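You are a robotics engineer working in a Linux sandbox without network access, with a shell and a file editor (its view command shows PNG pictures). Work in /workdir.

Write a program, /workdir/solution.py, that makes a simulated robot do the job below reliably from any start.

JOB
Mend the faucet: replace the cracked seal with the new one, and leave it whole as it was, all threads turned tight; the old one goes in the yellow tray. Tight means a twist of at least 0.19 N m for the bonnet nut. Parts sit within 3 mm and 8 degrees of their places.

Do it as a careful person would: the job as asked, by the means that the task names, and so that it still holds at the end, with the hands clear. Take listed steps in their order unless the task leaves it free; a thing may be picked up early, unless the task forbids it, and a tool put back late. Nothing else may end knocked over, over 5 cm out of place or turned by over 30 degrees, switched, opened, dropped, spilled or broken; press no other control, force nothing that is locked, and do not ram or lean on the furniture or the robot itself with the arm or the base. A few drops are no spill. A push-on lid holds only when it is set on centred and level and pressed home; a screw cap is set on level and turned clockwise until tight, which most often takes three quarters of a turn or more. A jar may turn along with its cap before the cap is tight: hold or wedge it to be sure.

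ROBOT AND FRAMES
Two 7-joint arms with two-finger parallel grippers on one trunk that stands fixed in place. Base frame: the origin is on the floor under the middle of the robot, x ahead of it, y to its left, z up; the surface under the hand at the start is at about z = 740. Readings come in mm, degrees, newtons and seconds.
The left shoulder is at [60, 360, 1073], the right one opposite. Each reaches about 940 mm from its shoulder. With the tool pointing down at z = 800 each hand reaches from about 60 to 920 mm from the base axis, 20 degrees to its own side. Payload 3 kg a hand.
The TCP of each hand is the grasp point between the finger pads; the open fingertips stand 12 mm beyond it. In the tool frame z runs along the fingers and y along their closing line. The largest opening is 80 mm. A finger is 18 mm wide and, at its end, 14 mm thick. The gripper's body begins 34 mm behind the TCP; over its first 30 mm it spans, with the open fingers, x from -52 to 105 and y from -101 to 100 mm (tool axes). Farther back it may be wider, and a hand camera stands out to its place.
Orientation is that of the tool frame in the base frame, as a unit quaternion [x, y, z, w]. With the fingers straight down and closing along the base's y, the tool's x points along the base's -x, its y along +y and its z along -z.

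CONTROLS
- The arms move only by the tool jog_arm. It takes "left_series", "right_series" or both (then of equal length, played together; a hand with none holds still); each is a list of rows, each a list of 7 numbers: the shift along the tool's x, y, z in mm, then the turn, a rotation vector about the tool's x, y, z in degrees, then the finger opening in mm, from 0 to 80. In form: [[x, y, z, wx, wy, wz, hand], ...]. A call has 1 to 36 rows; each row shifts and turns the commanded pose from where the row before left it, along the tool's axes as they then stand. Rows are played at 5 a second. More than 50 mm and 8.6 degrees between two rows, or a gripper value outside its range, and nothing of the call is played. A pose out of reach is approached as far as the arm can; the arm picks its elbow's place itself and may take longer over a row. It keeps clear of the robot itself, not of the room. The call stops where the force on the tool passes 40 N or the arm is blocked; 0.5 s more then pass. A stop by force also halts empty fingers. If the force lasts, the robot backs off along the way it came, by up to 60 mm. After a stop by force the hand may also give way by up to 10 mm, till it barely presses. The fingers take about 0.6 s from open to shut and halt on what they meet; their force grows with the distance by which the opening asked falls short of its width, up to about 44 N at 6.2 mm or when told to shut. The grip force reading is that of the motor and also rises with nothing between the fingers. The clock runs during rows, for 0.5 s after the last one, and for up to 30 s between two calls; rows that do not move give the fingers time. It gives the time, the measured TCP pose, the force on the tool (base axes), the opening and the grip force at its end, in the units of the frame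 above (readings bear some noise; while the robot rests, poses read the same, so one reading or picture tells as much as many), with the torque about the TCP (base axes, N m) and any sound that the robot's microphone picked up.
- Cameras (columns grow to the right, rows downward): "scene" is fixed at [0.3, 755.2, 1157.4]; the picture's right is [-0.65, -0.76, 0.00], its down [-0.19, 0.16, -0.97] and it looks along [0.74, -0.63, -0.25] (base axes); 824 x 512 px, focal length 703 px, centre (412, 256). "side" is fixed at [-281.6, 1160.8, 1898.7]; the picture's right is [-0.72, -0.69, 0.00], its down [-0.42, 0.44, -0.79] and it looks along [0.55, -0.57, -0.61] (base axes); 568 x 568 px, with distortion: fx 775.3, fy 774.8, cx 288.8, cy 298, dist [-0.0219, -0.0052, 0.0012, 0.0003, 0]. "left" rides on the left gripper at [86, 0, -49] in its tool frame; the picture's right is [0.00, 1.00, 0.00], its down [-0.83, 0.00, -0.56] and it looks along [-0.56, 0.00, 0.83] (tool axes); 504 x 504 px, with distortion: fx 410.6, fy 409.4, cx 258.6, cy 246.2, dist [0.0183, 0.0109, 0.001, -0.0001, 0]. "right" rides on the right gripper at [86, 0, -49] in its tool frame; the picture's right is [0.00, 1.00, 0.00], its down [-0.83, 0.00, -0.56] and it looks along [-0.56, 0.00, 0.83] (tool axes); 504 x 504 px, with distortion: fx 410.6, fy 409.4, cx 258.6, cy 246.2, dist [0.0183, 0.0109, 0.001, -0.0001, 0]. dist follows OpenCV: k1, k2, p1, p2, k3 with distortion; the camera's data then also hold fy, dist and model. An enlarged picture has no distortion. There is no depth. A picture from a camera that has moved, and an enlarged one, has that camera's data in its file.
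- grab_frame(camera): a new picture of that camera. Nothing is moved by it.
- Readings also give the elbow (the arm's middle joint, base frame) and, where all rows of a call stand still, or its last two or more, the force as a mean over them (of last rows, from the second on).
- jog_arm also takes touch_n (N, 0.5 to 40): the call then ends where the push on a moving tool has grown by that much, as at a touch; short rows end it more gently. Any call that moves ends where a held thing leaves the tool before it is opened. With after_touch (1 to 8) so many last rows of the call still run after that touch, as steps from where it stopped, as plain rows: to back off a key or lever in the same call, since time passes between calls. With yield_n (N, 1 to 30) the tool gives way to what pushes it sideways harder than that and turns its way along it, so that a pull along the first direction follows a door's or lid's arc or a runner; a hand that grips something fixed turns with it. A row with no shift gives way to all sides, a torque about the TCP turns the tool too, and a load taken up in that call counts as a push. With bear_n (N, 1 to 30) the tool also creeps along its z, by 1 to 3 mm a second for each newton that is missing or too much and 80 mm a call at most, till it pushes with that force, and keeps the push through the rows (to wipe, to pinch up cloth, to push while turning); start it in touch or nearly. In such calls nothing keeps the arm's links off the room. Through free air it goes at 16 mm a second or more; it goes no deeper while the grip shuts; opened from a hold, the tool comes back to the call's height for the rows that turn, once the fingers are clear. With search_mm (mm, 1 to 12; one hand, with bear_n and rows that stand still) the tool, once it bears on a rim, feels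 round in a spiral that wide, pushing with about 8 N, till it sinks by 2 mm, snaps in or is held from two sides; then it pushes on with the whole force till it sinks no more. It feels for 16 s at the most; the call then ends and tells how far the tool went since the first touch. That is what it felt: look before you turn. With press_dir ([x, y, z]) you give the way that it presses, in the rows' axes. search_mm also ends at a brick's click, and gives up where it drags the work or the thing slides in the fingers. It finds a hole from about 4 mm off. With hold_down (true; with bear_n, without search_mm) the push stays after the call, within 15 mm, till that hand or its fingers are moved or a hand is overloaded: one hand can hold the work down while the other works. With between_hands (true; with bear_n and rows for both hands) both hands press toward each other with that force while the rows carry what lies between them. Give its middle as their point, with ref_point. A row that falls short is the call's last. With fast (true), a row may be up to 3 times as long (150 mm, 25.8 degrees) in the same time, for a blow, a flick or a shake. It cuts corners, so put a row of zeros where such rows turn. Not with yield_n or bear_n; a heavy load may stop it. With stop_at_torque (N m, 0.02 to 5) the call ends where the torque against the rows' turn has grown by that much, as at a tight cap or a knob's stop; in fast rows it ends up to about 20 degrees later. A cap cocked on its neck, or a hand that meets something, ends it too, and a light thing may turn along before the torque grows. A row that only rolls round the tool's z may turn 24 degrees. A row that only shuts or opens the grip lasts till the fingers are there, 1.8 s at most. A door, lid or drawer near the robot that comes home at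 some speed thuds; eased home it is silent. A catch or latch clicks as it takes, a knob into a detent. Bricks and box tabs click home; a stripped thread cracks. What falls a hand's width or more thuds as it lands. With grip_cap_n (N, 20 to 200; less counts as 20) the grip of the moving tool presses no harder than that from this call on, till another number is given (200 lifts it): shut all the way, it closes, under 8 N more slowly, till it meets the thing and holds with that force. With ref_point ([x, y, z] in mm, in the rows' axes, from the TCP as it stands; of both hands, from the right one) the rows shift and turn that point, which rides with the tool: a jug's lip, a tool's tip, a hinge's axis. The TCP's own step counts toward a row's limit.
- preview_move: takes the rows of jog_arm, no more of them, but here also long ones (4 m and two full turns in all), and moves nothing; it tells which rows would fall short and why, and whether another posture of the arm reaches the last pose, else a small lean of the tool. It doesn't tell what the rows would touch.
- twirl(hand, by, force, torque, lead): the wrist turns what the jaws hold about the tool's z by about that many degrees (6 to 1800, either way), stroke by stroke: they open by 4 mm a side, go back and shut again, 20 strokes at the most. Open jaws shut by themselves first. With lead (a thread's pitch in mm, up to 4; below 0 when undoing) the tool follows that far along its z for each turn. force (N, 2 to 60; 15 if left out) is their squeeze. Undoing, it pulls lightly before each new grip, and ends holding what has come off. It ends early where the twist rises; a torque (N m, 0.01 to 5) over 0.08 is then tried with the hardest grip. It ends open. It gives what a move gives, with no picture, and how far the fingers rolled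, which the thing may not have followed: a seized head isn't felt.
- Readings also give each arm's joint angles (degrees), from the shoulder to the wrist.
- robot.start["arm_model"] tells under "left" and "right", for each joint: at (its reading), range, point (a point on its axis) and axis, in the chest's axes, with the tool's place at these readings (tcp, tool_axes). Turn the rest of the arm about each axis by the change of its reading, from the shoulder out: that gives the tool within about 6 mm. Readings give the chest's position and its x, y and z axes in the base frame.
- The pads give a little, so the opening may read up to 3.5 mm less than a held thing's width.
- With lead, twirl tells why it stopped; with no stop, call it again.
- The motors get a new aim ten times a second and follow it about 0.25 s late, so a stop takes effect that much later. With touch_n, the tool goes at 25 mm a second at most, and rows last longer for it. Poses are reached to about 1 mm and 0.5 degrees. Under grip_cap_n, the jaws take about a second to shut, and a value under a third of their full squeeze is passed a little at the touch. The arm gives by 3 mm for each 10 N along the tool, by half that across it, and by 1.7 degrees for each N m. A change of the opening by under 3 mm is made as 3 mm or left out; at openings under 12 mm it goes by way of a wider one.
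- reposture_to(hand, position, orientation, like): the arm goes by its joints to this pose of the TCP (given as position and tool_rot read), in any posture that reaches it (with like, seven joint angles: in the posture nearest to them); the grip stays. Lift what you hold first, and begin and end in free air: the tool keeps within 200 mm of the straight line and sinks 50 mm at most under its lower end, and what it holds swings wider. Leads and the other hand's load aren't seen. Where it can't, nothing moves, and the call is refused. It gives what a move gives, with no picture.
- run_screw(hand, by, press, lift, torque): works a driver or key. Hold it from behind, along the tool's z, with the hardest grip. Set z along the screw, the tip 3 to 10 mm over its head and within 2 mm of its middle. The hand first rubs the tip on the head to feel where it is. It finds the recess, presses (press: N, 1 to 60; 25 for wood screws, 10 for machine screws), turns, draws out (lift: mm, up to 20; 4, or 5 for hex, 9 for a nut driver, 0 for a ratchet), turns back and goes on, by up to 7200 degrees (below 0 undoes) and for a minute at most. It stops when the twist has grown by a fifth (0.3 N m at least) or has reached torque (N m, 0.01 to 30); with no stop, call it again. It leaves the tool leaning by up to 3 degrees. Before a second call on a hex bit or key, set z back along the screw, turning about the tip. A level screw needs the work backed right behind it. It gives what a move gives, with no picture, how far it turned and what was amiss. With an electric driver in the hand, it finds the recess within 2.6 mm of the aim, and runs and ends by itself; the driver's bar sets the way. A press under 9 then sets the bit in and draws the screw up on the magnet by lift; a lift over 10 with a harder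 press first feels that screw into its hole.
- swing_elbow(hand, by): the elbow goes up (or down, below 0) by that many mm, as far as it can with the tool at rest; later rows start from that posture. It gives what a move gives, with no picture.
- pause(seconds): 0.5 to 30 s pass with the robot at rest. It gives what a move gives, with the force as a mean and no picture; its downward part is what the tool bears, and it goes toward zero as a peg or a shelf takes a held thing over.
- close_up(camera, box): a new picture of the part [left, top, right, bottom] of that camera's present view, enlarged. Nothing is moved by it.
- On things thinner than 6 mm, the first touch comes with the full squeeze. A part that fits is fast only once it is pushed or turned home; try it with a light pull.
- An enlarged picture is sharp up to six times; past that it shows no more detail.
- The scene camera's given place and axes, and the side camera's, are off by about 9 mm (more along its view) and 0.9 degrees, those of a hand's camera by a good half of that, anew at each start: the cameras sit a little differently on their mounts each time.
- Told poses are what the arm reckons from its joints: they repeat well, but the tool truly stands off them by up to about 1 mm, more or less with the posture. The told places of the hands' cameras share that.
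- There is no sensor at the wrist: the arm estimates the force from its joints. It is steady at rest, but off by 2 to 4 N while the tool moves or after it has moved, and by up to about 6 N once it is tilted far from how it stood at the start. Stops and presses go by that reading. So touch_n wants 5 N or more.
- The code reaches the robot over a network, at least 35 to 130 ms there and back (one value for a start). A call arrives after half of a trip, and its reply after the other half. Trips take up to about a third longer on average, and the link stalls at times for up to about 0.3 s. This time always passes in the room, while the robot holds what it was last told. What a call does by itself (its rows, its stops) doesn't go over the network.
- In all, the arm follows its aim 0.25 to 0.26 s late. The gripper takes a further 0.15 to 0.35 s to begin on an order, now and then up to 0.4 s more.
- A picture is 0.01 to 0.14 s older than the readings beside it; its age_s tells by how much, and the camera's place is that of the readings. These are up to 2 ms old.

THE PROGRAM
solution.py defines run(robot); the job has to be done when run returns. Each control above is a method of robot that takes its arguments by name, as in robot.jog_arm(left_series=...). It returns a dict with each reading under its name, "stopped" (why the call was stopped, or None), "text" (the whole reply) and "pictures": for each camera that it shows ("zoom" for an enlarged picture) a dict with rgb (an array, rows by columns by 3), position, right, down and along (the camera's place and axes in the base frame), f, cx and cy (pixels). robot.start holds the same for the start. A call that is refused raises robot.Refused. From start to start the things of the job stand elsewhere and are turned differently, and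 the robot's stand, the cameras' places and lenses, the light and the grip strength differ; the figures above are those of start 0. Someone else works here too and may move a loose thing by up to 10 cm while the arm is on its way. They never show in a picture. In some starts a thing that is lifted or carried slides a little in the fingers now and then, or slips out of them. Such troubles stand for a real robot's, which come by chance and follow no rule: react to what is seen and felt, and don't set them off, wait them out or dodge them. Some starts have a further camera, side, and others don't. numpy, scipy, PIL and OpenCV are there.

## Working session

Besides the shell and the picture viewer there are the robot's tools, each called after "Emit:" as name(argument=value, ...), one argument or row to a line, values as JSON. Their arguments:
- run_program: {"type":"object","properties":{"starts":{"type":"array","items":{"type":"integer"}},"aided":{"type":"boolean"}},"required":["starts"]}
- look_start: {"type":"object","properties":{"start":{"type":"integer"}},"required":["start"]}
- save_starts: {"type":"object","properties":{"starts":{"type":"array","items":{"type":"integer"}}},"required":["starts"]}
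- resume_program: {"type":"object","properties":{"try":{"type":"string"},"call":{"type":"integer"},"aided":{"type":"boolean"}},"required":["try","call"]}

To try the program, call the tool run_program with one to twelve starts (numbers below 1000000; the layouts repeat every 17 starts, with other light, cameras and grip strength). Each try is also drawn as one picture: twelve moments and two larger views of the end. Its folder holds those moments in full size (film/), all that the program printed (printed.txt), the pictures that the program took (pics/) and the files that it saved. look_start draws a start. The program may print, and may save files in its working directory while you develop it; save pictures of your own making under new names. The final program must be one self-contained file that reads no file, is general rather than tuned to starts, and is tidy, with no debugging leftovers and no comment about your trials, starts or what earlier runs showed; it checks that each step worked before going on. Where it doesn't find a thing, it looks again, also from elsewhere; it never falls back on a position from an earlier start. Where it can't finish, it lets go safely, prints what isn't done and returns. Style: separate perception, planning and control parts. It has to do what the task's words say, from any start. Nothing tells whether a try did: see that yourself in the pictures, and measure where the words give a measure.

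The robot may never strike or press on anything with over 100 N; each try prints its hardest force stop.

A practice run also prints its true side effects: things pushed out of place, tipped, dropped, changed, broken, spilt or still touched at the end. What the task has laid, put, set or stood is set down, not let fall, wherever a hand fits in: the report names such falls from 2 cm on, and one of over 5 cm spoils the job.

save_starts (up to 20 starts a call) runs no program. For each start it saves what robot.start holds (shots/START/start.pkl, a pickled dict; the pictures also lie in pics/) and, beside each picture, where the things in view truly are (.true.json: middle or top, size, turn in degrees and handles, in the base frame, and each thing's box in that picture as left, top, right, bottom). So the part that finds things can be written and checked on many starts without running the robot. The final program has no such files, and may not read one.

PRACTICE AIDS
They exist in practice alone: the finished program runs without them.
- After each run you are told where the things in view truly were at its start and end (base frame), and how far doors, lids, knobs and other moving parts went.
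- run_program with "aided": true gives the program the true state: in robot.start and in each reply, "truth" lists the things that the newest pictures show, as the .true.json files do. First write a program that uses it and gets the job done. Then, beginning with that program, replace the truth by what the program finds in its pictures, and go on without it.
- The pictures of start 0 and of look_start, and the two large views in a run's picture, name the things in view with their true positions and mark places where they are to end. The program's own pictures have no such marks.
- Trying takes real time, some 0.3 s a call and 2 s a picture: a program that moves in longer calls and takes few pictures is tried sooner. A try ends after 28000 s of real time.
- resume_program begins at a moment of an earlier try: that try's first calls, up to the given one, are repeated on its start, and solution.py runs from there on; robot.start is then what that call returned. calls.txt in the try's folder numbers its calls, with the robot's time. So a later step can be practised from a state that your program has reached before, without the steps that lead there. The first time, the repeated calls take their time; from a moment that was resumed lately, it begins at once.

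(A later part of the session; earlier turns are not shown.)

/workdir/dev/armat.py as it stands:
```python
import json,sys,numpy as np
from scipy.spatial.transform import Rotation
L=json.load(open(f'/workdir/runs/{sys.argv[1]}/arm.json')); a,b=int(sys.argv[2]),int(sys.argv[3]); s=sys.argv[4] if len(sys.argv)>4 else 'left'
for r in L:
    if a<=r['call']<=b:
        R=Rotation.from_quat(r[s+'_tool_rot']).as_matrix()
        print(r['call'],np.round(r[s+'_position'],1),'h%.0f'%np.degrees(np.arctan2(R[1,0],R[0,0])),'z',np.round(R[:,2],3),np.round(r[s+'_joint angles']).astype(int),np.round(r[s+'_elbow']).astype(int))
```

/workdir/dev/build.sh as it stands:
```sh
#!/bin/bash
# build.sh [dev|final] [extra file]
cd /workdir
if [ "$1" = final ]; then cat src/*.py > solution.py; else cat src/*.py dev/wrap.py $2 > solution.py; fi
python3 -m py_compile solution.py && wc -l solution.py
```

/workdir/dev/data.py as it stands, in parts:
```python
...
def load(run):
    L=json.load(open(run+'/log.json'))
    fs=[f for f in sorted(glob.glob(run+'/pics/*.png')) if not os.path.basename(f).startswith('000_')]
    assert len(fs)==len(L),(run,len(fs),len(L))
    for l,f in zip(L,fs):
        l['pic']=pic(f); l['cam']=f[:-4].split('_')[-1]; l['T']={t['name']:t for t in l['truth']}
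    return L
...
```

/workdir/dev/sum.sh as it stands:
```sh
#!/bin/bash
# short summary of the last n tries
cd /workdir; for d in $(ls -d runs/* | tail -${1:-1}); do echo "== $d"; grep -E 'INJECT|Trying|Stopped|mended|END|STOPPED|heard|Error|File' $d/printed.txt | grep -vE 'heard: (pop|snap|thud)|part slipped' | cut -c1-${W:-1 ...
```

```bash
cd /workdir; dev/build.sh final; H=22 W=110 dev/sum.sh 12 | grep -v "held thing left\|sank and bears"
```

```text
1791 solution.py
== runs/084_start165
      1 INJECT handle (-181.0 13.9 175.0) call 39
      1 INJECT cracked seal (-78.1 -174.5 80.1) call 112
      1 INJECT new seal (-128.7 -192.4 53.0) call 138
      1 Trying again: the new seal offers no steady grasp
     12 Trying again: the fingers touched something on their way to the new seal
      1 Trying again: the new seal is not in the fingers as it should be
      4 Trying again: the fingers touched something on their way to the new seal
      1 Stopped: the fingers touched something on their way to the new seal. Not done: put on the new seal, put on the
      1 END calls 413 t994 cpu230 elbow-376.2
== runs/084_start166
      1 INJECT sleeve (-91.8 165.9 132.1) call 55
      1 INJECT nut (0.2 0.6 202.2) call 78
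      1 Trying again: the cartridge is not where it should be
     18 Trying again: the cartridge is nowhere to be seen
      1 Stopped: the cartridge is nowhere to be seen. Not done: take off the cartridge, lay the cracked seal in the tr
      1 END calls 2936 t5322 cpu511 elbow-410.9
== runs/084_start167
      1 INJECT handle (-160.1 3.1 78.6) call 39
      1 INJECT sleeve (-177.2 27.8 114.5) call 60
      9 Trying again: the sleeve is nowhere to be seen
      1 Trying again: the arm fell short of its goal
      1    STOPPED 1767 stopped in row 24 (right hand): the arm was blocked (forearm on something outside); the comman
      1 Trying again: the right arm met something on its way
      4 Trying again: the sleeve is nowhere to be seen
      1    STOPPED 2514 stopped in row 24 (right hand): the arm was blocked (forearm on something outside); the comman
      1 Trying again: the right arm met something on its way
      2 Trying again: the sleeve is nowhere to be seen
      1 Stopped: the arm fell short of its goal. Not done: take off the sleeve, take off the nut, take off the cartrid
      1 END calls 2856 t6085 cpu1380 elbow-429.0
== runs/084_start168
      1 INJECT handle (-70.0 -22.7 203.1) call 39
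      1 INJECT sleeve (-130.4 44.3 146.9) call 60
      1 INJECT cartridge (-74.8 67.4 126.3) call 99
      1 INJECT cracked seal (149.0 -183.2 151.4) call 139
      1    STOPPED 208 stopped in row 16 (right hand): the arm was blocked (forearm on something outside); the command
      1 Trying again: the right arm met something on its way
      1 Trying again: the cracked seal is nowhere to be seen
      1 Trying again: the cracked seal is not where it should be
      1    STOPPED 508 stopped in row 15 (right hand): the arm was blocked (forearm on something outside); the command
      1 Trying again: the right arm met something on its way
      1    STOPPED 573 stopped in row 16 (right hand): the arm was blocked (forearm on something outside); the command
      1 Trying again: the right arm met something on its way
      2 Trying again: neither hand can get at the cracked seal
      1    STOPPED 812 stopped in row 15 (right hand): the arm was blocked (forearm on something outside); the command
      1 Trying again: the right arm met something on its way
      3 Trying again: the cracked seal is nowhere to be seen
      2 Trying again: neither hand can get at the cracked seal
      1    STOPPED 1477 stopped in row 16 (right hand): the arm was blocked; the commanded pose is now the measured on
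      1 Trying again: the right arm met something on its way
      3 Trying again: neither hand can get at the cracked seal
      1    STOPPED 1672 stopped in row 15 (right hand): the arm was blocked (forearm on something outside); the comman
      1 Trying again: the right arm met something on its way
== runs/084_start169
      1 INJECT sleeve (-92.4 155.8 114.8) call 55
      1 INJECT nut (0.1 0.5 183.1) call 78
      1 INJECT nut (-108.1 82.9 145.1) call 98
      1 INJECT cartridge (-26.2 20.4 147.2) call 118
     18 Trying again: the cartridge is nowhere to be seen
      1 Stopped: the cartridge is nowhere to be seen. Not done: take off the cartridge, lay the cracked seal in the tr
      1 END calls 2946 t7696 cpu2825 elbow-406.0
== runs/084_start170
      1 INJECT handle (-34.1 0.7 213.8) call 39
      1 INJECT cracked seal (-248.9 280.9 60.0) call 122
      1 INJECT cracked seal (-91.8 111.5 120.0) call 146
      1 INJECT new seal (-128.9 88.7 115.7) call 198
      1 Trying again: the new seal is not where it should be
      1 Trying again: the handle is not where it should be
      1 The faucet is mended.
      1 END calls 430 t1132 cpu209 elbow-372.1
== runs/084_start171
      1 INJECT handle (-148.9 -1.4 178.6) call 39
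      1 INJECT nut (0.0 0.9 127.5) call 76
      1 INJECT cracked seal (-24.3 -75.8 124.5) call 127
      1 Trying again: the new seal offers no steady grasp
      1 Trying again: the fingers touched something on their way to the new seal
      1 INJECT new seal (47.7 -96.0 81.6) call 261
      1 Trying again: the handle is not where it should be
      1 The faucet is mended.
      1 END calls 447 t1380 cpu360 elbow-363.1
== runs/084_start172
      1 INJECT sleeve (-269.4 72.8 62.8) call 55
      1 INJECT nut (-0.1 1.4 129.0) call 78
      1 INJECT nut (2.3 -0.5 204.7) call 97
      1 INJECT cracked seal (3.3 -83.6 118.8) call 148
      1 Trying again: the new seal is not where it should be
      1 The faucet is mended.
      1 END calls 431 t1152 cpu171 elbow-363.1
== runs/084_start173
      1 INJECT handle (-80.1 1.8 199.6) call 39
      1 INJECT nut (-113.0 -65.4 147.3) call 81
      1 INJECT cartridge (-129.9 -74.9 68.4) call 111
      1 Trying again: the tray is not where it should be
      1 INJECT cracked seal (-12.4 -184.0 57.3) call 155
      1 Trying again: the arm fell short of its goal
      1 Trying again: the new seal is not in the fingers as it should be
      1 The faucet is mended.
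      1 END calls 401 t1053 cpu173 elbow-377.1
== runs/084_start174
      1 INJECT handle (-51.0 57.1 189.4) call 39
     18 Trying again: the handle is nowhere to be seen
      1 Stopped: the handle is nowhere to be seen. Not done: take off the handle, take off the sleeve, take off the nu
      1 END calls 3030 t7181 cpu1893 elbow-409.2
== runs/084_start175
      1 INJECT nut (-53.4 -147.2 127.0) call 74
      1 INJECT cartridge (-51.3 63.4 132.7) call 94
      1 INJECT cartridge (-22.1 27.3 151.9) call 211
      1 Trying again: the cartridge does not sit right
      1 INJECT ring (-82.9 363.1 52.4) call 307
      1 Trying again: the nut does not sit right
      1 Trying again: the handle is not where it should be
      1 The faucet is mended.
      1 END calls 435 t1175 cpu144 elbow-368.0
== runs/084_start176
      1 INJECT cracked seal (-202.2 66.9 69.4) call 122
      1 INJECT new seal (-44.9 -65.6 119.6) call 188
      1 INJECT new seal (0.0 -0.0 144.0) call 237
      2 Trying again: the new seal is nowhere to be seen
      1 Trying again: the new seal is not where it should be
      2 Trying again: the new seal is nowhere to be seen
      1 Trying again: the new seal is not where it should be
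      1 Trying again: the new seal is nowhere to be seen
      3 Trying again: the new seal is not where it should be
      1 Trying again: the new seal is nowhere to be seen
      1 Trying again: the new seal is not where it should be
      1 Trying again: the new seal is nowhere to be seen
      2 Trying again: the new seal is not where it should be
      2 Trying again: the new seal is nowhere to be seen
      1 Stopped: the new seal is nowhere to be seen. Not done: put on the new seal, put on the cartridge, put on the r
      1 END calls 1989 t4564 cpu1156 elbow-414.0
```

```bash
cd /workdir
python3 dev/armat.py 084_start168 200 210 right; echo; python3 dev/armat.py 084_start168 503 509 right; echo; python3 dev/armat.py 084_start167 1760 1768 right; grep -h "arm was blocked" runs/084_start16[78]/printed.txt | head -3; python3 - <<'E'
import pickle
for r in ('084_start168','084_start167'):
    import glob
    d=pickle.load(open(sorted(glob.glob(f'/workdir/runs/{r}/state*'))[-1],'rb')); print(d['bounds'],{k:v and v[0].round() for k,v in d['poses'].items()})
E
```

```text
200 [ 479.9 -330.5 1248.6] h-180 z [-0.24   0.004 -0.971] [ 17 -15 -12 106  -1 102   6] [  60 -378 1399]
202 [ 480.  -330.4 1248.6] h-180 z [-0.24   0.004 -0.971] [ 17 -15 -12 106  -1 102   6] [  60 -378 1399]
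204 [ 479.8 -329.7 1248.1] h-180 z [-0.24   0.004 -0.971] [ 17 -15 -12 107  -1 102   6] [  60 -377 1399]
206 [ 479.9 -329.7 1248.1] h-180 z [-0.24   0.004 -0.971] [ 17 -15 -12 107  -1 102   6] [  61 -377 1399]
207 [ 479.8 -330.  1248.1] h-180 z [-0.24   0.004 -0.971] [ 17 -15 -12 107  -1 102   6] [  60 -377 1399]
208 [ 400.1 -356.9 1177.6] h-109 z [-0.093 -0.311 -0.946] [ 24 -36 -10 136 -22  90 -53] [ -42 -423 1377]
209 [ 479.9 -329.5 1248.7] h-180 z [-0.242  0.004 -0.97 ] [ 13 -15  -8 106  -1 102   5] [  60 -371 1399]
210 [ 479.6 -329.8 1248.6] h-180 z [-0.242  0.003 -0.97 ] [ 17 -15 -11 106  -1 102   6] [  60 -376 1399]

504 [ 480.2 -330.2 1248.3] h-180 z [-0.246  0.003 -0.969] [ 19 -15 -13 106  -2 102   6] [  62 -379 1399]
506 [ 480.2 -330.  1248.2] h-180 z [-0.248  0.001 -0.969] [ 19 -15 -13 106  -2 102   6] [  62 -379 1399]
507 [ 480.1 -330.2 1248.2] h-180 z [-0.248  0.001 -0.969] [ 19 -15 -13 106  -2 102   6] [  62 -379 1399]
508 [ 404.3 -356.  1182.2] h-114 z [-0.088 -0.282 -0.956] [ 28 -36 -14 134 -22  91 -48] [ -37 -433 1376]
509 [ 480.3 -329.7 1248.9] h-180 z [-0.244 -0.002 -0.97 ] [ 17 -15 -11 106  -1 102   6] [  62 -376 1399]

1761 [ 479.9 -330.4 1248. ] h180 z [-0.238 -0.002 -0.971] [  6 -15  -2 107   0 102   4] [  59 -363 1400]
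1763 [ 479.9 -330.4 1247.9] h180 z [-0.24  -0.002 -0.971] [  6 -15  -2 107   0 102   4] [  59 -363 1400]
1765 [ 479.9 -330.3 1247.9] h180 z [-0.238 -0.002 -0.971] [  6 -15  -2 107   0 102   4] [  59 -363 1400]
1766 [ 479.9 -330.4 1247.9] h180 z [-0.238 -0.002 -0.971] [  6 -15  -2 107   0 102   4] [  59 -363 1400]
1767 [ 376.9 -348.2  978.7] h-44 z [-0.225  0.132 -0.965] [  21  -28  -24  158   -3   61 -134] [  -4 -420 1388]
1768 [ 479.6 -330.  1248.6] h-180 z [-0.24   0.002 -0.971] [  2 -15   2 107   1 102   3] [  58 -357 1400]
   STOPPED 1767 stopped in row 24 (right hand): the arm was blocked (forearm on something outside); the commanded pose is now the measured one
   STOPPED 2514 stopped in row 24 (right hand): the arm was blocked (forearm on something outside); the commanded pose is now the measured one
   STOPPED 208 stopped in row 16 (right hand): the arm was blocked (forearm on something outside); the commanded pose is now the measured one
[[ 300. -525.]
 [1030.  705.]] {'faucet': array([671., 120., 740.]), 'tray': array([850., -56., 740.]), 'leaflet': array([902., 415., 741.]), 'cracked seal': array([671., 120., 856.]), 'new seal': array([584., 228., 740.]), 'cartridge': array([629., 224., 758.]), 'ring': None, 'nut': array([450.,  74., 740.]), 'sleeve': array([536., 189., 768.]), 'handle': array([574., 127., 765.])}
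[[ 300. -530.]
 [1050.  680.]] {'faucet': array([670., 121., 740.]), 'tray': array([772., -78., 740.]), 'leaflet': array([812., 529., 741.]), 'cracked seal': array([670., 121., 856.]), 'new seal': array([570., -54., 739.]), 'cartridge': array([670., 121., 865.]), 'ring': None, 'nut': array([670., 121., 844.]), 'sleeve': array([670., 121., 838.]), 'handle': array([563., 170., 766.])}
```

View /workdir/runs/084_start168/film.png

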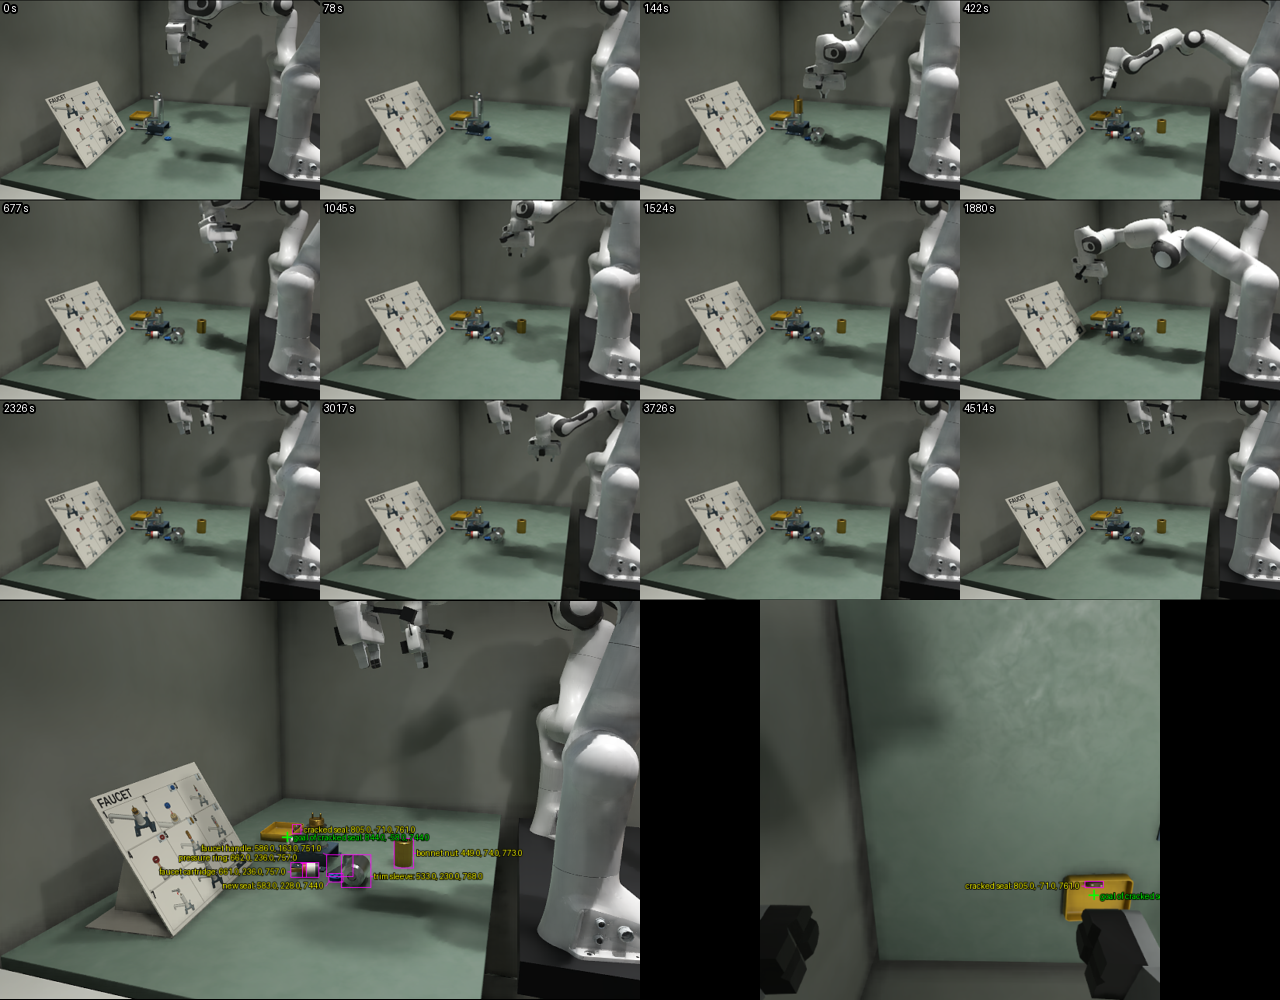

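```bash
cd /workdir && ls && ls dev src && wc -l src/*.py solution.py && cat dev/build.sh
```

```text
__pycache__
dev
pics
runs
shots
solution.py
src
start0
v
vw.py
dev:
armat.py
build.sh
data.py
dims.json
dims.py
drops.py
ed.py
final_v2.py
hk.sh
hooktest.py
joint.py
last.sh
lib.py
mk.sh
mounts.pkl
mounts36.pkl
ortho.py
pic.py
plib.py
pr.sh
resume.sh
scores.py
spy.py
stats_task.py
stress.py
sum.sh
t_106.py
t_arm.py
t_bend.py
t_c.py
t_cal.py
t_cal2.py
t_cls.py
t_col.py
t_col2.py
t_cov.py
t_drag.py
t_edge.py
t_elbow.py
t_grid.py
t_h.py
t_h2.py
t_h3.py
t_h4.py
t_h5.py
t_h6.py
t_h7.py
t_id.py
t_l.py
t_l1.py
t_l1b.py
t_l1c.py
t_l1d.py
t_l1e.py
t_leaf.py
t_leaf2.py
t_leaf3.py
t_leaf4.py
t_map.py
t_map2.py
t_map3.py
t_p.py
t_p2.py
t_p3.py
t_p4.py
t_p5.py
t_p6.py
t_p7.py
t_p8.py
t_p9.py
t_park.py
t_path.py
t_ready.py
t_resc2.py
t_resc3.py
t_rescue.py
t_roll.py
t_roll2.py
t_s.py
t_search.py
t_shift.py
t_tray.py
t_tray2.py
t_twist.py
t_why.py
tries.py
vw.py
wrap.py
x.sh
x_back.py
x_drag.py
x_drag2.py
x_hose.py
x_l1.py
x_search.py
x_tip.py
x_wiggle.py
xlib.py

src:
10_geometry.py
15_shapes.py
20_things.py
30_perception.py
40_planning.py
50_control.py
60_skills.py
70_job.py
   105 src/10_geometry.py
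   105 src/15_shapes.py
   241 src/20_things.py
   341 src/30_perception.py
   332 src/40_planning.py
   148 src/50_control.py
   276 src/60_skills.py
   243 src/70_job.py
  1791 solution.py
  3582 total
#!/bin/bash
# build.sh [dev|final] [extra file]
cd /workdir
if [ "$1" = final ]; then cat src/*.py > solution.py; else cat src/*.py dev/wrap.py $2 > solution.py; fi
python3 -m py_compile solution.py && wc -l solution.py
```

```bash
cd /workdir && cat src/70_job.py
```

```text
# ----------------------------------------------------------------------- job

class Job(Skills):
    """The repair, step by step; each step is tried again from what is then seen if it goes wrong."""

    ATTEMPTS = 20
    NUDGES = ((0, 0), (0, 0), (0, 0.7), (0, -0.7), (0, 0), (0.7, 0), (0, 1.2), (0, -1.2), (-0.7, 0))

    def __init__(self, robot):
        super().__init__(robot)
        self.shots, self.more_shots = [], self.lookouts()
        self.nudges = {part: cycle(self.NUDGES) for part in self.bench.parts}

    def shoot(self):
        """Adds a view from the next lookout to the survey; returns whether there was one left."""
        for arm, pose in islice(self.more_shots, 1):
            self.shots.append((arm, self.look_from(arm, pose)))
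            return True
        return False

    def spot(self, thing):
        """Finds a thing in the survey's views, and takes more of them if they do not show it well.
        The more views there are, the less well one pose has to fit them all."""
        while True:
            views = [view for _, view in self.shots]
            pose, score = identify(views, thing, self.bench.known(but=thing), self.bench.bounds)
            if score > self.SEEN * max(1.3 - len(views) / 10, 0.5):
                thing.put(pose)
                return
            if not self.shoot():
                raise Trouble(f"the {thing.name} is nowhere to be seen")

    def survey(self):
        bench = self.bench
        for _ in range(3 - len(self.shots)):
            self.shoot()
        bench.enclose(table_bounds([view for _, view in self.shots]))
        if bench.faucet.pose is None:
            self.spot(bench.whole)
            self.place_faucet(bench.whole.pose)
        self.spot(bench.leaflet)

    def place_faucet(self, pose):
        bench = self.bench
        bench.faucet.pose = upright(pose.at_height(TABLE).p, pose.heading)
        for part in (bench.old_seal, bench.cartridge, bench.nut, bench.sleeve, bench.handle):
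            part.put(bench.seat(part), fitted=True)

    def calibrate(self, arm):
        """Looks at the faucet from several sides till the camera's mount accounts for all the views.
        The left camera, which guides the fitting, also fixes the faucet's place."""
        faucet, views = self.bench.faucet, [view for owner, view in self.shots if owner is arm]
        sides, slack = ((60, 0, -60, -120, -170), 10.0) if arm is self.left else ((-60, 0, 60), 0.5)
        for offset, enough in ((0, 0.5), (-25, 0.5), (20, 0.35)):
            poses = [arm.plan.viewpoint(faucet.pose.carry(UP * 140), side + offset, (240, 300, 380)) for side in sides]
            views += [self.look_from(arm, pose) for pose in poses if pose]
            mount, pose, support = calibrate(views, self.bench.whole.shape, faucet.pose, slack)
            if support > enough and len(views) >= len(sides):
                arm.camera.mount = mount
                if arm is self.left:
                    self.place_faucet(pose)
                return
        raise Trouble(f"the {arm.side} camera's pictures of the faucet do not agree")

    def pick(self, part):
        """Takes a part in the left hand, from the table or off the faucet."""
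        arm, bench = self.left, self.bench
        self.reach_plainly(arm, part)
        if part is bench.old_seal and bench.seated(part):
            bench.faucet.pose = Pose(part.pose.at_height(TABLE).p, bench.faucet.pose.R)
        if part is bench.nut and part.fitted:
            self.unscrew(arm, part)
            self.take(arm, part, pull=15)
        else:
            self.take(arm, part)

    def unscrew(self, arm, nut):
        """Turns the nut back till it comes off, or till the hand has followed the whole thread and more."""
        top = self.bench.seat(nut).p[2] + THREAD_LENGTH
        for _ in range(5):
            turns = (top + nut.grips[0] - arm.pose.p[2]) / PITCH + 1
            if turns < 0.3:
                break
            if "come off" in arm.twirl(by=-360 * min(turns, 5), force=30, lead=-PITCH):
                top = arm.pose.p[2] - nut.grips[0]
                break
        nut.pose = upright(arm.pose.at_height(top).p, arm.pose.heading)

    def take_off(self, part):
        if part.fitted:
            self.pick(part)
            self.park(self.left, self.left)

    def lies_in_tray(self, seal):
        """Whether the seal was last seen in the tray, and a new look bears that out."""
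        bench = self.bench
        for view in self.close_looks(bench.tray.middle, 1) if bench.in_tray(seal.middle) else ():
            self.measure(view, bench.tray)
            self.measure(view, seal)
        return bench.in_tray(seal.middle)

    def discard(self, seal):
        """Lays the cracked seal in the tray, with a hand that reaches it."""
        if self.lies_in_tray(seal):
            return
        load = seal, tool_pose(UP * seal.grips[0], 0).inverse()
        arm = next((arm for arm in self.arms if arm.plan.discarding(load)), None)
        if arm is None:
            raise Trouble("neither hand reaches the tray")
        if arm is self.left:
            self.pick(seal)
        else:
            self.take_off(seal)
            self.reach_plainly(arm, seal)
            self.take(arm, seal)
        for tool, _ in filter(None, [arm.plan.discarding(arm.load)]):
            self.go(arm, tool.raised(75))
            self.measure(arm.look(), self.bench.tray, hidden=[(seal.shape, arm.pose @ arm.load[1])])
        self.set_down(arm, lambda: arm.plan.discarding(arm.load))
        if not self.lies_in_tray(seal):
            raise Trouble("the cracked seal missed the tray")

    def lower_onto_seat(self, arm, part):
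        """Lowers the held part till it is down, or on its thread or its catch; returns whether it got there.
        Where a hard part sticks, the hand feels round for the fit. A soft one tips in the fingers toward
        what it has caught on, which shows how far off it was held."""
        def stuck():
            return arm.pose.p[2] - seating.p[2] > part.leeway

        seating = arm.plan.seating(arm.load)
        entry = arm.plan.clear_of(seating, arm.width, arm.load).p[2] - seating.p[2]
        self.go(arm, seating.raised(entry + 4))
        self.check_hold(arm)
        seating = arm.plan.seating(arm.load) @ Pose((*next(self.nudges[part]), 0))
        arm.move(seating.raised(entry), step=4)
        arm.move(seating.raised(entry - 4), step=2)
        arm.feel(seating.raised(-4), 7)
        if stuck() and not part.squeeze:
            arm.search()
        if not stuck():
            return True
        pushed = arm.pose
        arm.move(seating.raised(entry), step=5)
        if part.squeeze:
            self.check_hold(arm)
            off = (self.bench.seat(part).p - pushed.carry(arm.load[1].p))[:2] @ pushed.R[:2, 0]
            arm.load = part, arm.load[1].moved((np.clip(off, -2, 2), 0, 0))
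        return False

    def insert(self, arm, part):
        """Tries a few times; a cartridge that fell may also be held a quarter turn off its pins."""
        for spin in (-90, 90, -90, 90):
            if self.lower_onto_seat(arm, part):
                return
            if part is self.bench.cartridge:
                arm.load = part, arm.load[1] @ upright((0, 0, 0), spin)
        raise Trouble(f"the {part.name} does not go in")

    def tighten(self, arm):
        with suppress(Bump):
            return any("torque asked for" in arm.twirl(by=1800, force=20, lead=PITCH, torque=0.4) for _ in range(5))
        return False

    def press_home(self, arm, part):
        """Presses on the top of a part with the fingertips."""
        top = tool_pose(part.pose.carry(UP * (part.shape.high[2] + 12)), self.bench.faucet.pose.heading)
        self.go(arm, top.raised(8), part.width - 26)
        arm.feel(top.raised(-20), 30, step=2)
        arm.move(top.raised(10), step=12)

    def inspect(self, part):
        """Looks at a fitted part from where the hand would reach for it."""
        seat = self.bench.seat(part)
        self.go(self.left, backed(tool_pose(seat.carry(UP * part.grips[0]), seat.heading)), part.opening)
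        self.measure(self.left.look(), part)

    def put_on(self, part):
        arm, bench, firm = self.left, self.bench, True
        if part is bench.ring and bench.cartridge.shape is RINGED_CARTRIDGE:
            bench.part_ring(bench.seat(part), fitted=True)
        if part is bench.nut or not bench.seated(part):
            self.pick(part)
            self.insert(arm, part)
            firm = part is not bench.nut or self.tighten(arm)
            self.let_go(arm, part.opening, fitted=True)
        if part is bench.sleeve:
            self.press_home(arm, part)
        self.inspect(part)
        if not (firm and bench.seated(part)):
            raise Trouble(f"the {part.name} does not sit right")

    def persist(self, step, *things):
        """Runs a step till it works; poses that an arm misses are avoided for the next few attempts."""
        bumped = False
        for attempt in range(self.ATTEMPTS):
            for arm in self.arms if attempt % 4 == 0 else ():
                arm.plan.missed.clear()
            try:
                self.regain(bumped)
                return step(*things)
            except (Trouble, self.robot.Refused) as trouble:
                if attempt == self.ATTEMPTS - 1:
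                    raise
                bumped = isinstance(trouble, Bump)
                print(f"Trying again: {trouble}")

    def steps(self):
        bench = self.bench
        yield "look over the table", self.survey
        for arm in self.arms:
            yield f"calibrate the {arm.side} camera", self.calibrate, arm
        for thing in (bench.leaflet, bench.tray, bench.new_seal):
            yield f"find the {thing.name}", self.spot, thing
        for part in (bench.handle, bench.sleeve, bench.nut, bench.cartridge):
            yield f"take off the {part.name}", self.take_off, part
        yield "lay the cracked seal in the tray", self.discard, bench.old_seal
        for part in (bench.new_seal, bench.cartridge, bench.ring, bench.nut, bench.sleeve, bench.handle):
            yield f"put on the {part.name}", self.put_on, part
        yield "see that the cracked seal is still in the tray", self.discard, bench.old_seal

    def stand_clear(self):
        for arm, release in product(self.arms, (self.put_aside, self.lower_and_leave)):
            with suppress(Trouble, self.robot.Refused):
                if arm.load:
                    release(arm)
        with suppress(Trouble, self.robot.Refused):
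            self.busy.retire()


def run(robot):
    job = Job(robot)
    steps = list(job.steps())
    try:
        while steps:
            job.persist(*steps[0][1:])
            steps.pop(0)
        print("The faucet is mended.")
    except (Trouble, robot.Refused) as trouble:
        print(f"Stopped: {trouble}. Not done: {', '.join(step[0] for step in steps)}.")
    finally:
        job.stand_clear()
```

```bash
cd /workdir && cat src/60_skills.py
```

```text
class Skills:
    """Looking for things, taking them and setting them down, each with its checks."""

    SEEN, FITS = 0.22, 0.45

    def __init__(self, robot):
        self.robot, self.bench = robot, Bench()
        left, right = Reach(robot.start, "left"), Reach(robot.start, "right")
        self.left = Arm(robot, "left", Planner(self.bench, left, right))
        self.right = Arm(robot, "right", Planner(self.bench, right, left))
        self.arms, self.busy = (self.left, self.right), self.left

    def go(self, arm, goal, gap=None):
        """Sends one arm to the goal, with the other at rest."""
        if self.busy is not arm:
            self.busy.retire()
            self.busy = arm
        arm.travel(goal, gap)

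    def look_from(self, arm, pose):
        self.go(arm, pose, 80)
        return arm.look()

    def lookouts(self):
        """High poses from which the hands together see the whole table, then others at a slant."""
        middle = (self.left.reach.rest.p + self.right.reach.rest.p) / 2
        yield self.right, self.right.reach.rest
        yield self.left, self.left.reach.rest
        yield self.left, tool_pose(middle + (80, 40, 0), 180, 14)
        for side, ahead, across in product((0, 70, -70), (280, -80), (140, 420, -100, -300)):
            yield from islice(self.viewpoints(Pose(middle + (ahead, across, 0)).at_height(TABLE).p,
                                              [side], (520, 430)), 1)

    def viewpoints(self, target, sides, distances):
        choices = ((arm, arm.plan.viewpoint(target, side, distances)) for arm, side in product(self.arms, sides))
        return (choice for choice in choices if choice[1])

    def close_looks(self, target, count, distances=(230, 330)):
        """So many views of the target from near by, from different sides."""
        return [self.look_from(*choice) for choice in islice(self.viewpoints(target, fanned(60), distances), count)]

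    @staticmethod
    def recognise(fit, views, thing, *where):
        """Fits each shape that the thing may have, and leaves it with the one that fits best."""
        fits = []
        for shape in thing.shapes:
            thing.shape = shape
            fits.append((*fit(views, thing, *where), shape))
        pose, score, thing.shape = best(fits)
        return pose, score

    def find_on_faucet(self, part):
        """Looks whether a part lies on its own seat, however askew."""
        seat, known = self.bench.seat(part), self.bench.known()
        views = self.close_looks(seat.carry(part.shape.middle), 2)
        headings = np.arange(0, 360, 30) if part.period == 360 else [0]
        guesses = [pose.turned(UP * heading) for pose in part.perches(seat) for heading in headings]
        pose, score = self.recognise(fit_stacked, views, part, guesses, known, (2, 2, 4, 8, 8, 12))
        if score > self.FITS:
            part.found(pose, fitted=True)

    def find_on_table(self, thing, least):
        """Searches first round the place where the thing was lost, then all over. What seems to be
        the thing has to pass a close look; least is the score that will do where both looks agree."""
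        bench, mistaken = self.bench, []
        first = self.close_looks(Pose(thing.middle).at_height(TABLE).p, 1, (380, 300))
        for view in chain(first, (self.look_from(arm, pose) for arm, pose in self.lookouts())):
            bounds = table_bounds([view]) + [(15, 15), (-15, -15)]
            rough, score = self.recognise(identify, [view], thing, bench.known() + mistaken, bounds)
            if score > self.SEEN / 2:
                mistaken.append((thing.shape, rough))
                place = rough.carry(thing.shape.middle)
                views = self.close_looks(place, 2) if ((bounds[0] < place[:2]) & (place[:2] < bounds[1])).all() else []
                if views:
                    pose, score = self.recognise(identify, views, thing, bench.known(),
                                                 place[:2] + [(-60, -60), (60, 60)], bench.level(place))
                    agrees = pose and np.linalg.norm(pose.carry(thing.shape.middle) - place) < 8
                    if score > (least if agrees else 1.2 * self.SEEN):
                        thing.found(pose)
                        return

    def find(self, thing):
        """Searches for a lost thing, first where it is more likely to have ended. At last a fainter
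        likeness will do, since chrome that mirrors the table hardly stands out from it."""
        searches = [partial(self.find_on_table, least=share * self.SEEN) for share in (0.8, 0.5)]
        if self.bench.seat_is_open(thing):
            afar = np.linalg.norm((thing.middle - self.bench.faucet.pose.p)[:2]) > 90
            searches.insert(int(afar), self.find_on_faucet)
        for search in searches:
            search(thing)
            if thing.pose is not None:
                return
        raise Trouble(f"the {thing.name} is nowhere to be seen")

    def measure(self, view, thing, hidden=()):
        """Checks a thing's place in a view; returns by how much that had to change."""
        known = [*self.bench.known(but=thing), *hidden]
        if thing.fitted:
            pose, score = fit_stacked([view], thing, [thing.pose, *thing.perches(self.bench.seat(thing))], known)
        else:
            pose, score = track(view, thing, known)
        shift = np.linalg.norm(pose.carry(thing.shape.middle) - thing.middle)
        if score < (self.FITS if thing.fitted else self.SEEN / 2 if shift < 3 else self.SEEN):
            thing.lose()
            raise Trouble(f"the {thing.name} is not where it should be")
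        thing.pose = thing.alike(pose, thing.pose)
        return shift

    def verify(self, thing):
        for view in self.close_looks(thing.middle, 1):
            self.measure(view, thing)

    def check_hold(self, arm):
        """Looks how the part now sits in the fingers."""
        part, held = arm.load
        pose, score = fit_held(arm.look(), part, arm.pose @ held, self.bench.known())
        touched = all(shape.meets(place, part.shape, pose, 4) for shape, place in fingers(arm.pose, arm.width))
        if score < self.FITS * (1 if part.squeeze else 0.8) or arm.width < part.width - 6 or not touched:
            raise Trouble(f"the {part.name} is not in the fingers as it should be")
        arm.load = part, part.alike(arm.pose.inverse() @ pose, held)

    def reach_for(self, arm, part, choose):
        """Brings the open fingers round a part; choose gives the grasp for its present pose.
        A loose part has to be seen twice in the same place, since someone may be moving it."""
        choice = choose()
        if choice and not arm.plan.sees(backed(choice[0]), part.middle, part):
            self.verify(part)
            choice = choose()
        for looks in range(6):
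            if choice is None:
                break
            self.go(arm, backed(choice[0]), choice[1])
            shift = self.measure(arm.look(), part) if arm.plan.sees(arm.aim, part.middle, part) else 0
            steady = part.fitted or looks > 0 and shift < 1.5
            choice = choose()
            if choice and steady and backed(choice[0]).near(arm.aim, 5, 20):
                self.go(arm, backed(choice[0], HOVER - 10), choice[1])
                if arm.feel(choice[0], 8, step=5):
                    arm.plan.missed += [] if part.fitted else [choice[0]]
                    raise Bump(f"the fingers touched something on their way to the {part.name}")
                arm.check_arrival()
                return choice
        raise Trouble(f"the {part.name} offers no steady grasp")

    def take(self, arm, part, pull=40):
        """Closes the fingers on the part and eases it off what it rests or sticks on, or else leaves it."""
        held = arm.pose.inverse() @ part.pose
        arm.grip(part.squeeze)
        grasp, arm.load = arm.pose, (part, held)
        part.put(None)
        try:
            if abs(arm.width - part.width + 1) > 4:
                raise Trouble(f"the fingers did not close on the {part.name}")
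            if arm.feel(arm.aim.raised(16), pull, step=2):
                raise Trouble(f"the {part.name} does not come away")
            if arm.plan.sees(arm.pose, arm.pose.carry(held.carry(part.shape.middle))):
                self.check_hold(arm)
        except Trouble:
            with suppress(Trouble):
                arm.feel(grasp, 6)
            self.let_go(arm, part.opening)
            part.lose()
            raise

    def let_go(self, arm, gap, fitted=False):
        """Stops pressing, opens the fingers and backs off; the part is taken to stay where it was."""
        (part, held), arm.load = arm.load, None
        part.put(arm.pose @ held, fitted)
        arm.play([arm.pose.raised(0.5)])
        arm.grip(gap)
        arm.move(backed(arm.aim), step=12)

    def set_down(self, arm, choose):
        """Lowers the load till it touches and lets go; choose gives the placing for the present hold."""
        part = arm.load[0]
        for tool, gap in filter(None, (choose() for _ in range(4))):
            held = arm.load[1]
            self.go(arm, tool.raised(25))
            self.check_hold(arm)
            if arm.load[1].near(held, 2, 4):
                arm.move(tool.raised(10), step=8)
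                if arm.feel(tool.raised(-5), 6, step=2) and arm.pose.p[2] > tool.p[2] + 6:
                    raise Trouble(f"something is under the {part.name}")
                self.let_go(arm, gap)
                part.pose = part.settled(part.pose, self.bench.level(part.middle))
                self.measure(arm.look(), part)
                return
        raise Trouble(f"there is no place for the {part.name}")

    def park(self, arm, taker, rest=STANDING):
        def choose():
            plan = partial(arm.plan.parking, arm.load, arm.aim.heading, taker.plan, rest)
            return plan() or plan(give=5)

        self.set_down(arm, choose)

    def put_aside(self, arm):
        """Empties a hand whose hold is in doubt; what it held has to be looked for afresh."""
        part = arm.load[0]
        if arm.grip(0) > 3:
            with suppress(Trouble):
                self.check_hold(arm)
            choices = (arm.plan.parking(arm.load, arm.aim.heading, arm.plan, rest) for rest in part.rests)
            for tool, _ in islice(filter(None, choices), 1):
                self.go(arm, tool.raised(30))
        self.lower_and_leave(arm)

    def lower_and_leave(self, arm):
        """Lowers whatever is in the fingers till it bears on something, and lets go."""
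        part = arm.load[0]
        if arm.width > 3:
            arm.feel(arm.aim.at_height(TABLE + 12), 8)
        self.let_go(arm, part.opening)
        part.lose()

    def dislodge(self, part):
        """Works a hemmed-in part out with a fingertip; a push is surer than a drag, and a square one runs truest."""
        shifts = [] if part.fitted else self.left.plan.slides(part, [arm.plan for arm in self.arms])
        for dip, shift, askew, arm in product((0, 3), shifts, (0, 10, -10), self.arms):
            if arm.plan.stroke(part, shift, askew, dip):
                first, _, last = self.reach_for(arm, part, lambda: arm.plan.stroke(part, shift, askew, dip))
                if dip:
                    arm.feel(first.raised(-10), 5, step=1.5)
                    arm.play([arm.pose.raised(-dip - 0.5)] * 2)
                arm.shove(last.raised(arm.aim.p[2] - first.p[2]))
                part.pose = part.pose.moved(shift - unit(shift) * np.linalg.norm(last.p - arm.pose.p))
                arm.move(backed(arm.pose), step=12)
                return self.verify(part)
        part.lose()
        raise Trouble(f"neither hand can get at the {part.name}")

    def shift(self, part, taker, searches=(UPRIGHT,), rests=(STANDING,)):
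        """Sets a part down at a clear spot, in the first way that either hand can; returns whether one can."""
        def choose():
            return next(((grasp, gap) for grasp, gap in arm.plan.grasps(part, part.pose, *search) if arm.plan.parking(
                (part, grasp.inverse() @ part.pose), grasp.heading, taker.plan, rest)), None)

        for search, rest, arm in product(searches, rests, self.arms):
            if choose():
                self.reach_for(arm, part, choose)
                self.take(arm, part)
                self.park(arm, taker, rest)
                return True
        return False

    def make_ready(self, part, taker):
        """Moves and turns a part, or the parts that crowd it, till the taker has a plain grasp of it."""
        crowd = (other for other in self.bench.loose_near(part.middle, 110) if other is not part
                 and not any(any(arm.plan.grasps(part, part.pose, *UPRIGHT)) for arm in self.arms))
        for _ in range(6):
            if any(taker.plan.plain_grasps(part, part.pose)):
                return
            if not (self.shift(part, taker) or any(self.shift(other, self.left) for other in crowd)
                    or self.shift(part, taker, SEARCHES, part.rests)):
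                self.dislodge(part)
        raise Trouble(f"the {part.name} does not come to stand within reach")

    def reach_plainly(self, arm, part):
        self.make_ready(part, arm)
        self.reach_for(arm, part, lambda: next(arm.plan.plain_grasps(part, part.pose), None))

    def regain(self, bumped):
        """Straightens and empties the busy arm, checks what it may have bumped, and finds what was lost."""
        arm = self.busy
        suspects = self.bench.loose_near(arm.pose.p, 160) if bumped else ()
        if arm.contorted or arm.astray and not arm.load:
            arm.retire()
        if arm.load:
            self.put_aside(arm)
        for part in suspects:
            with suppress(Trouble):
                self.verify(part)
        for thing in self.bench.lost():
            self.find(thing)
```

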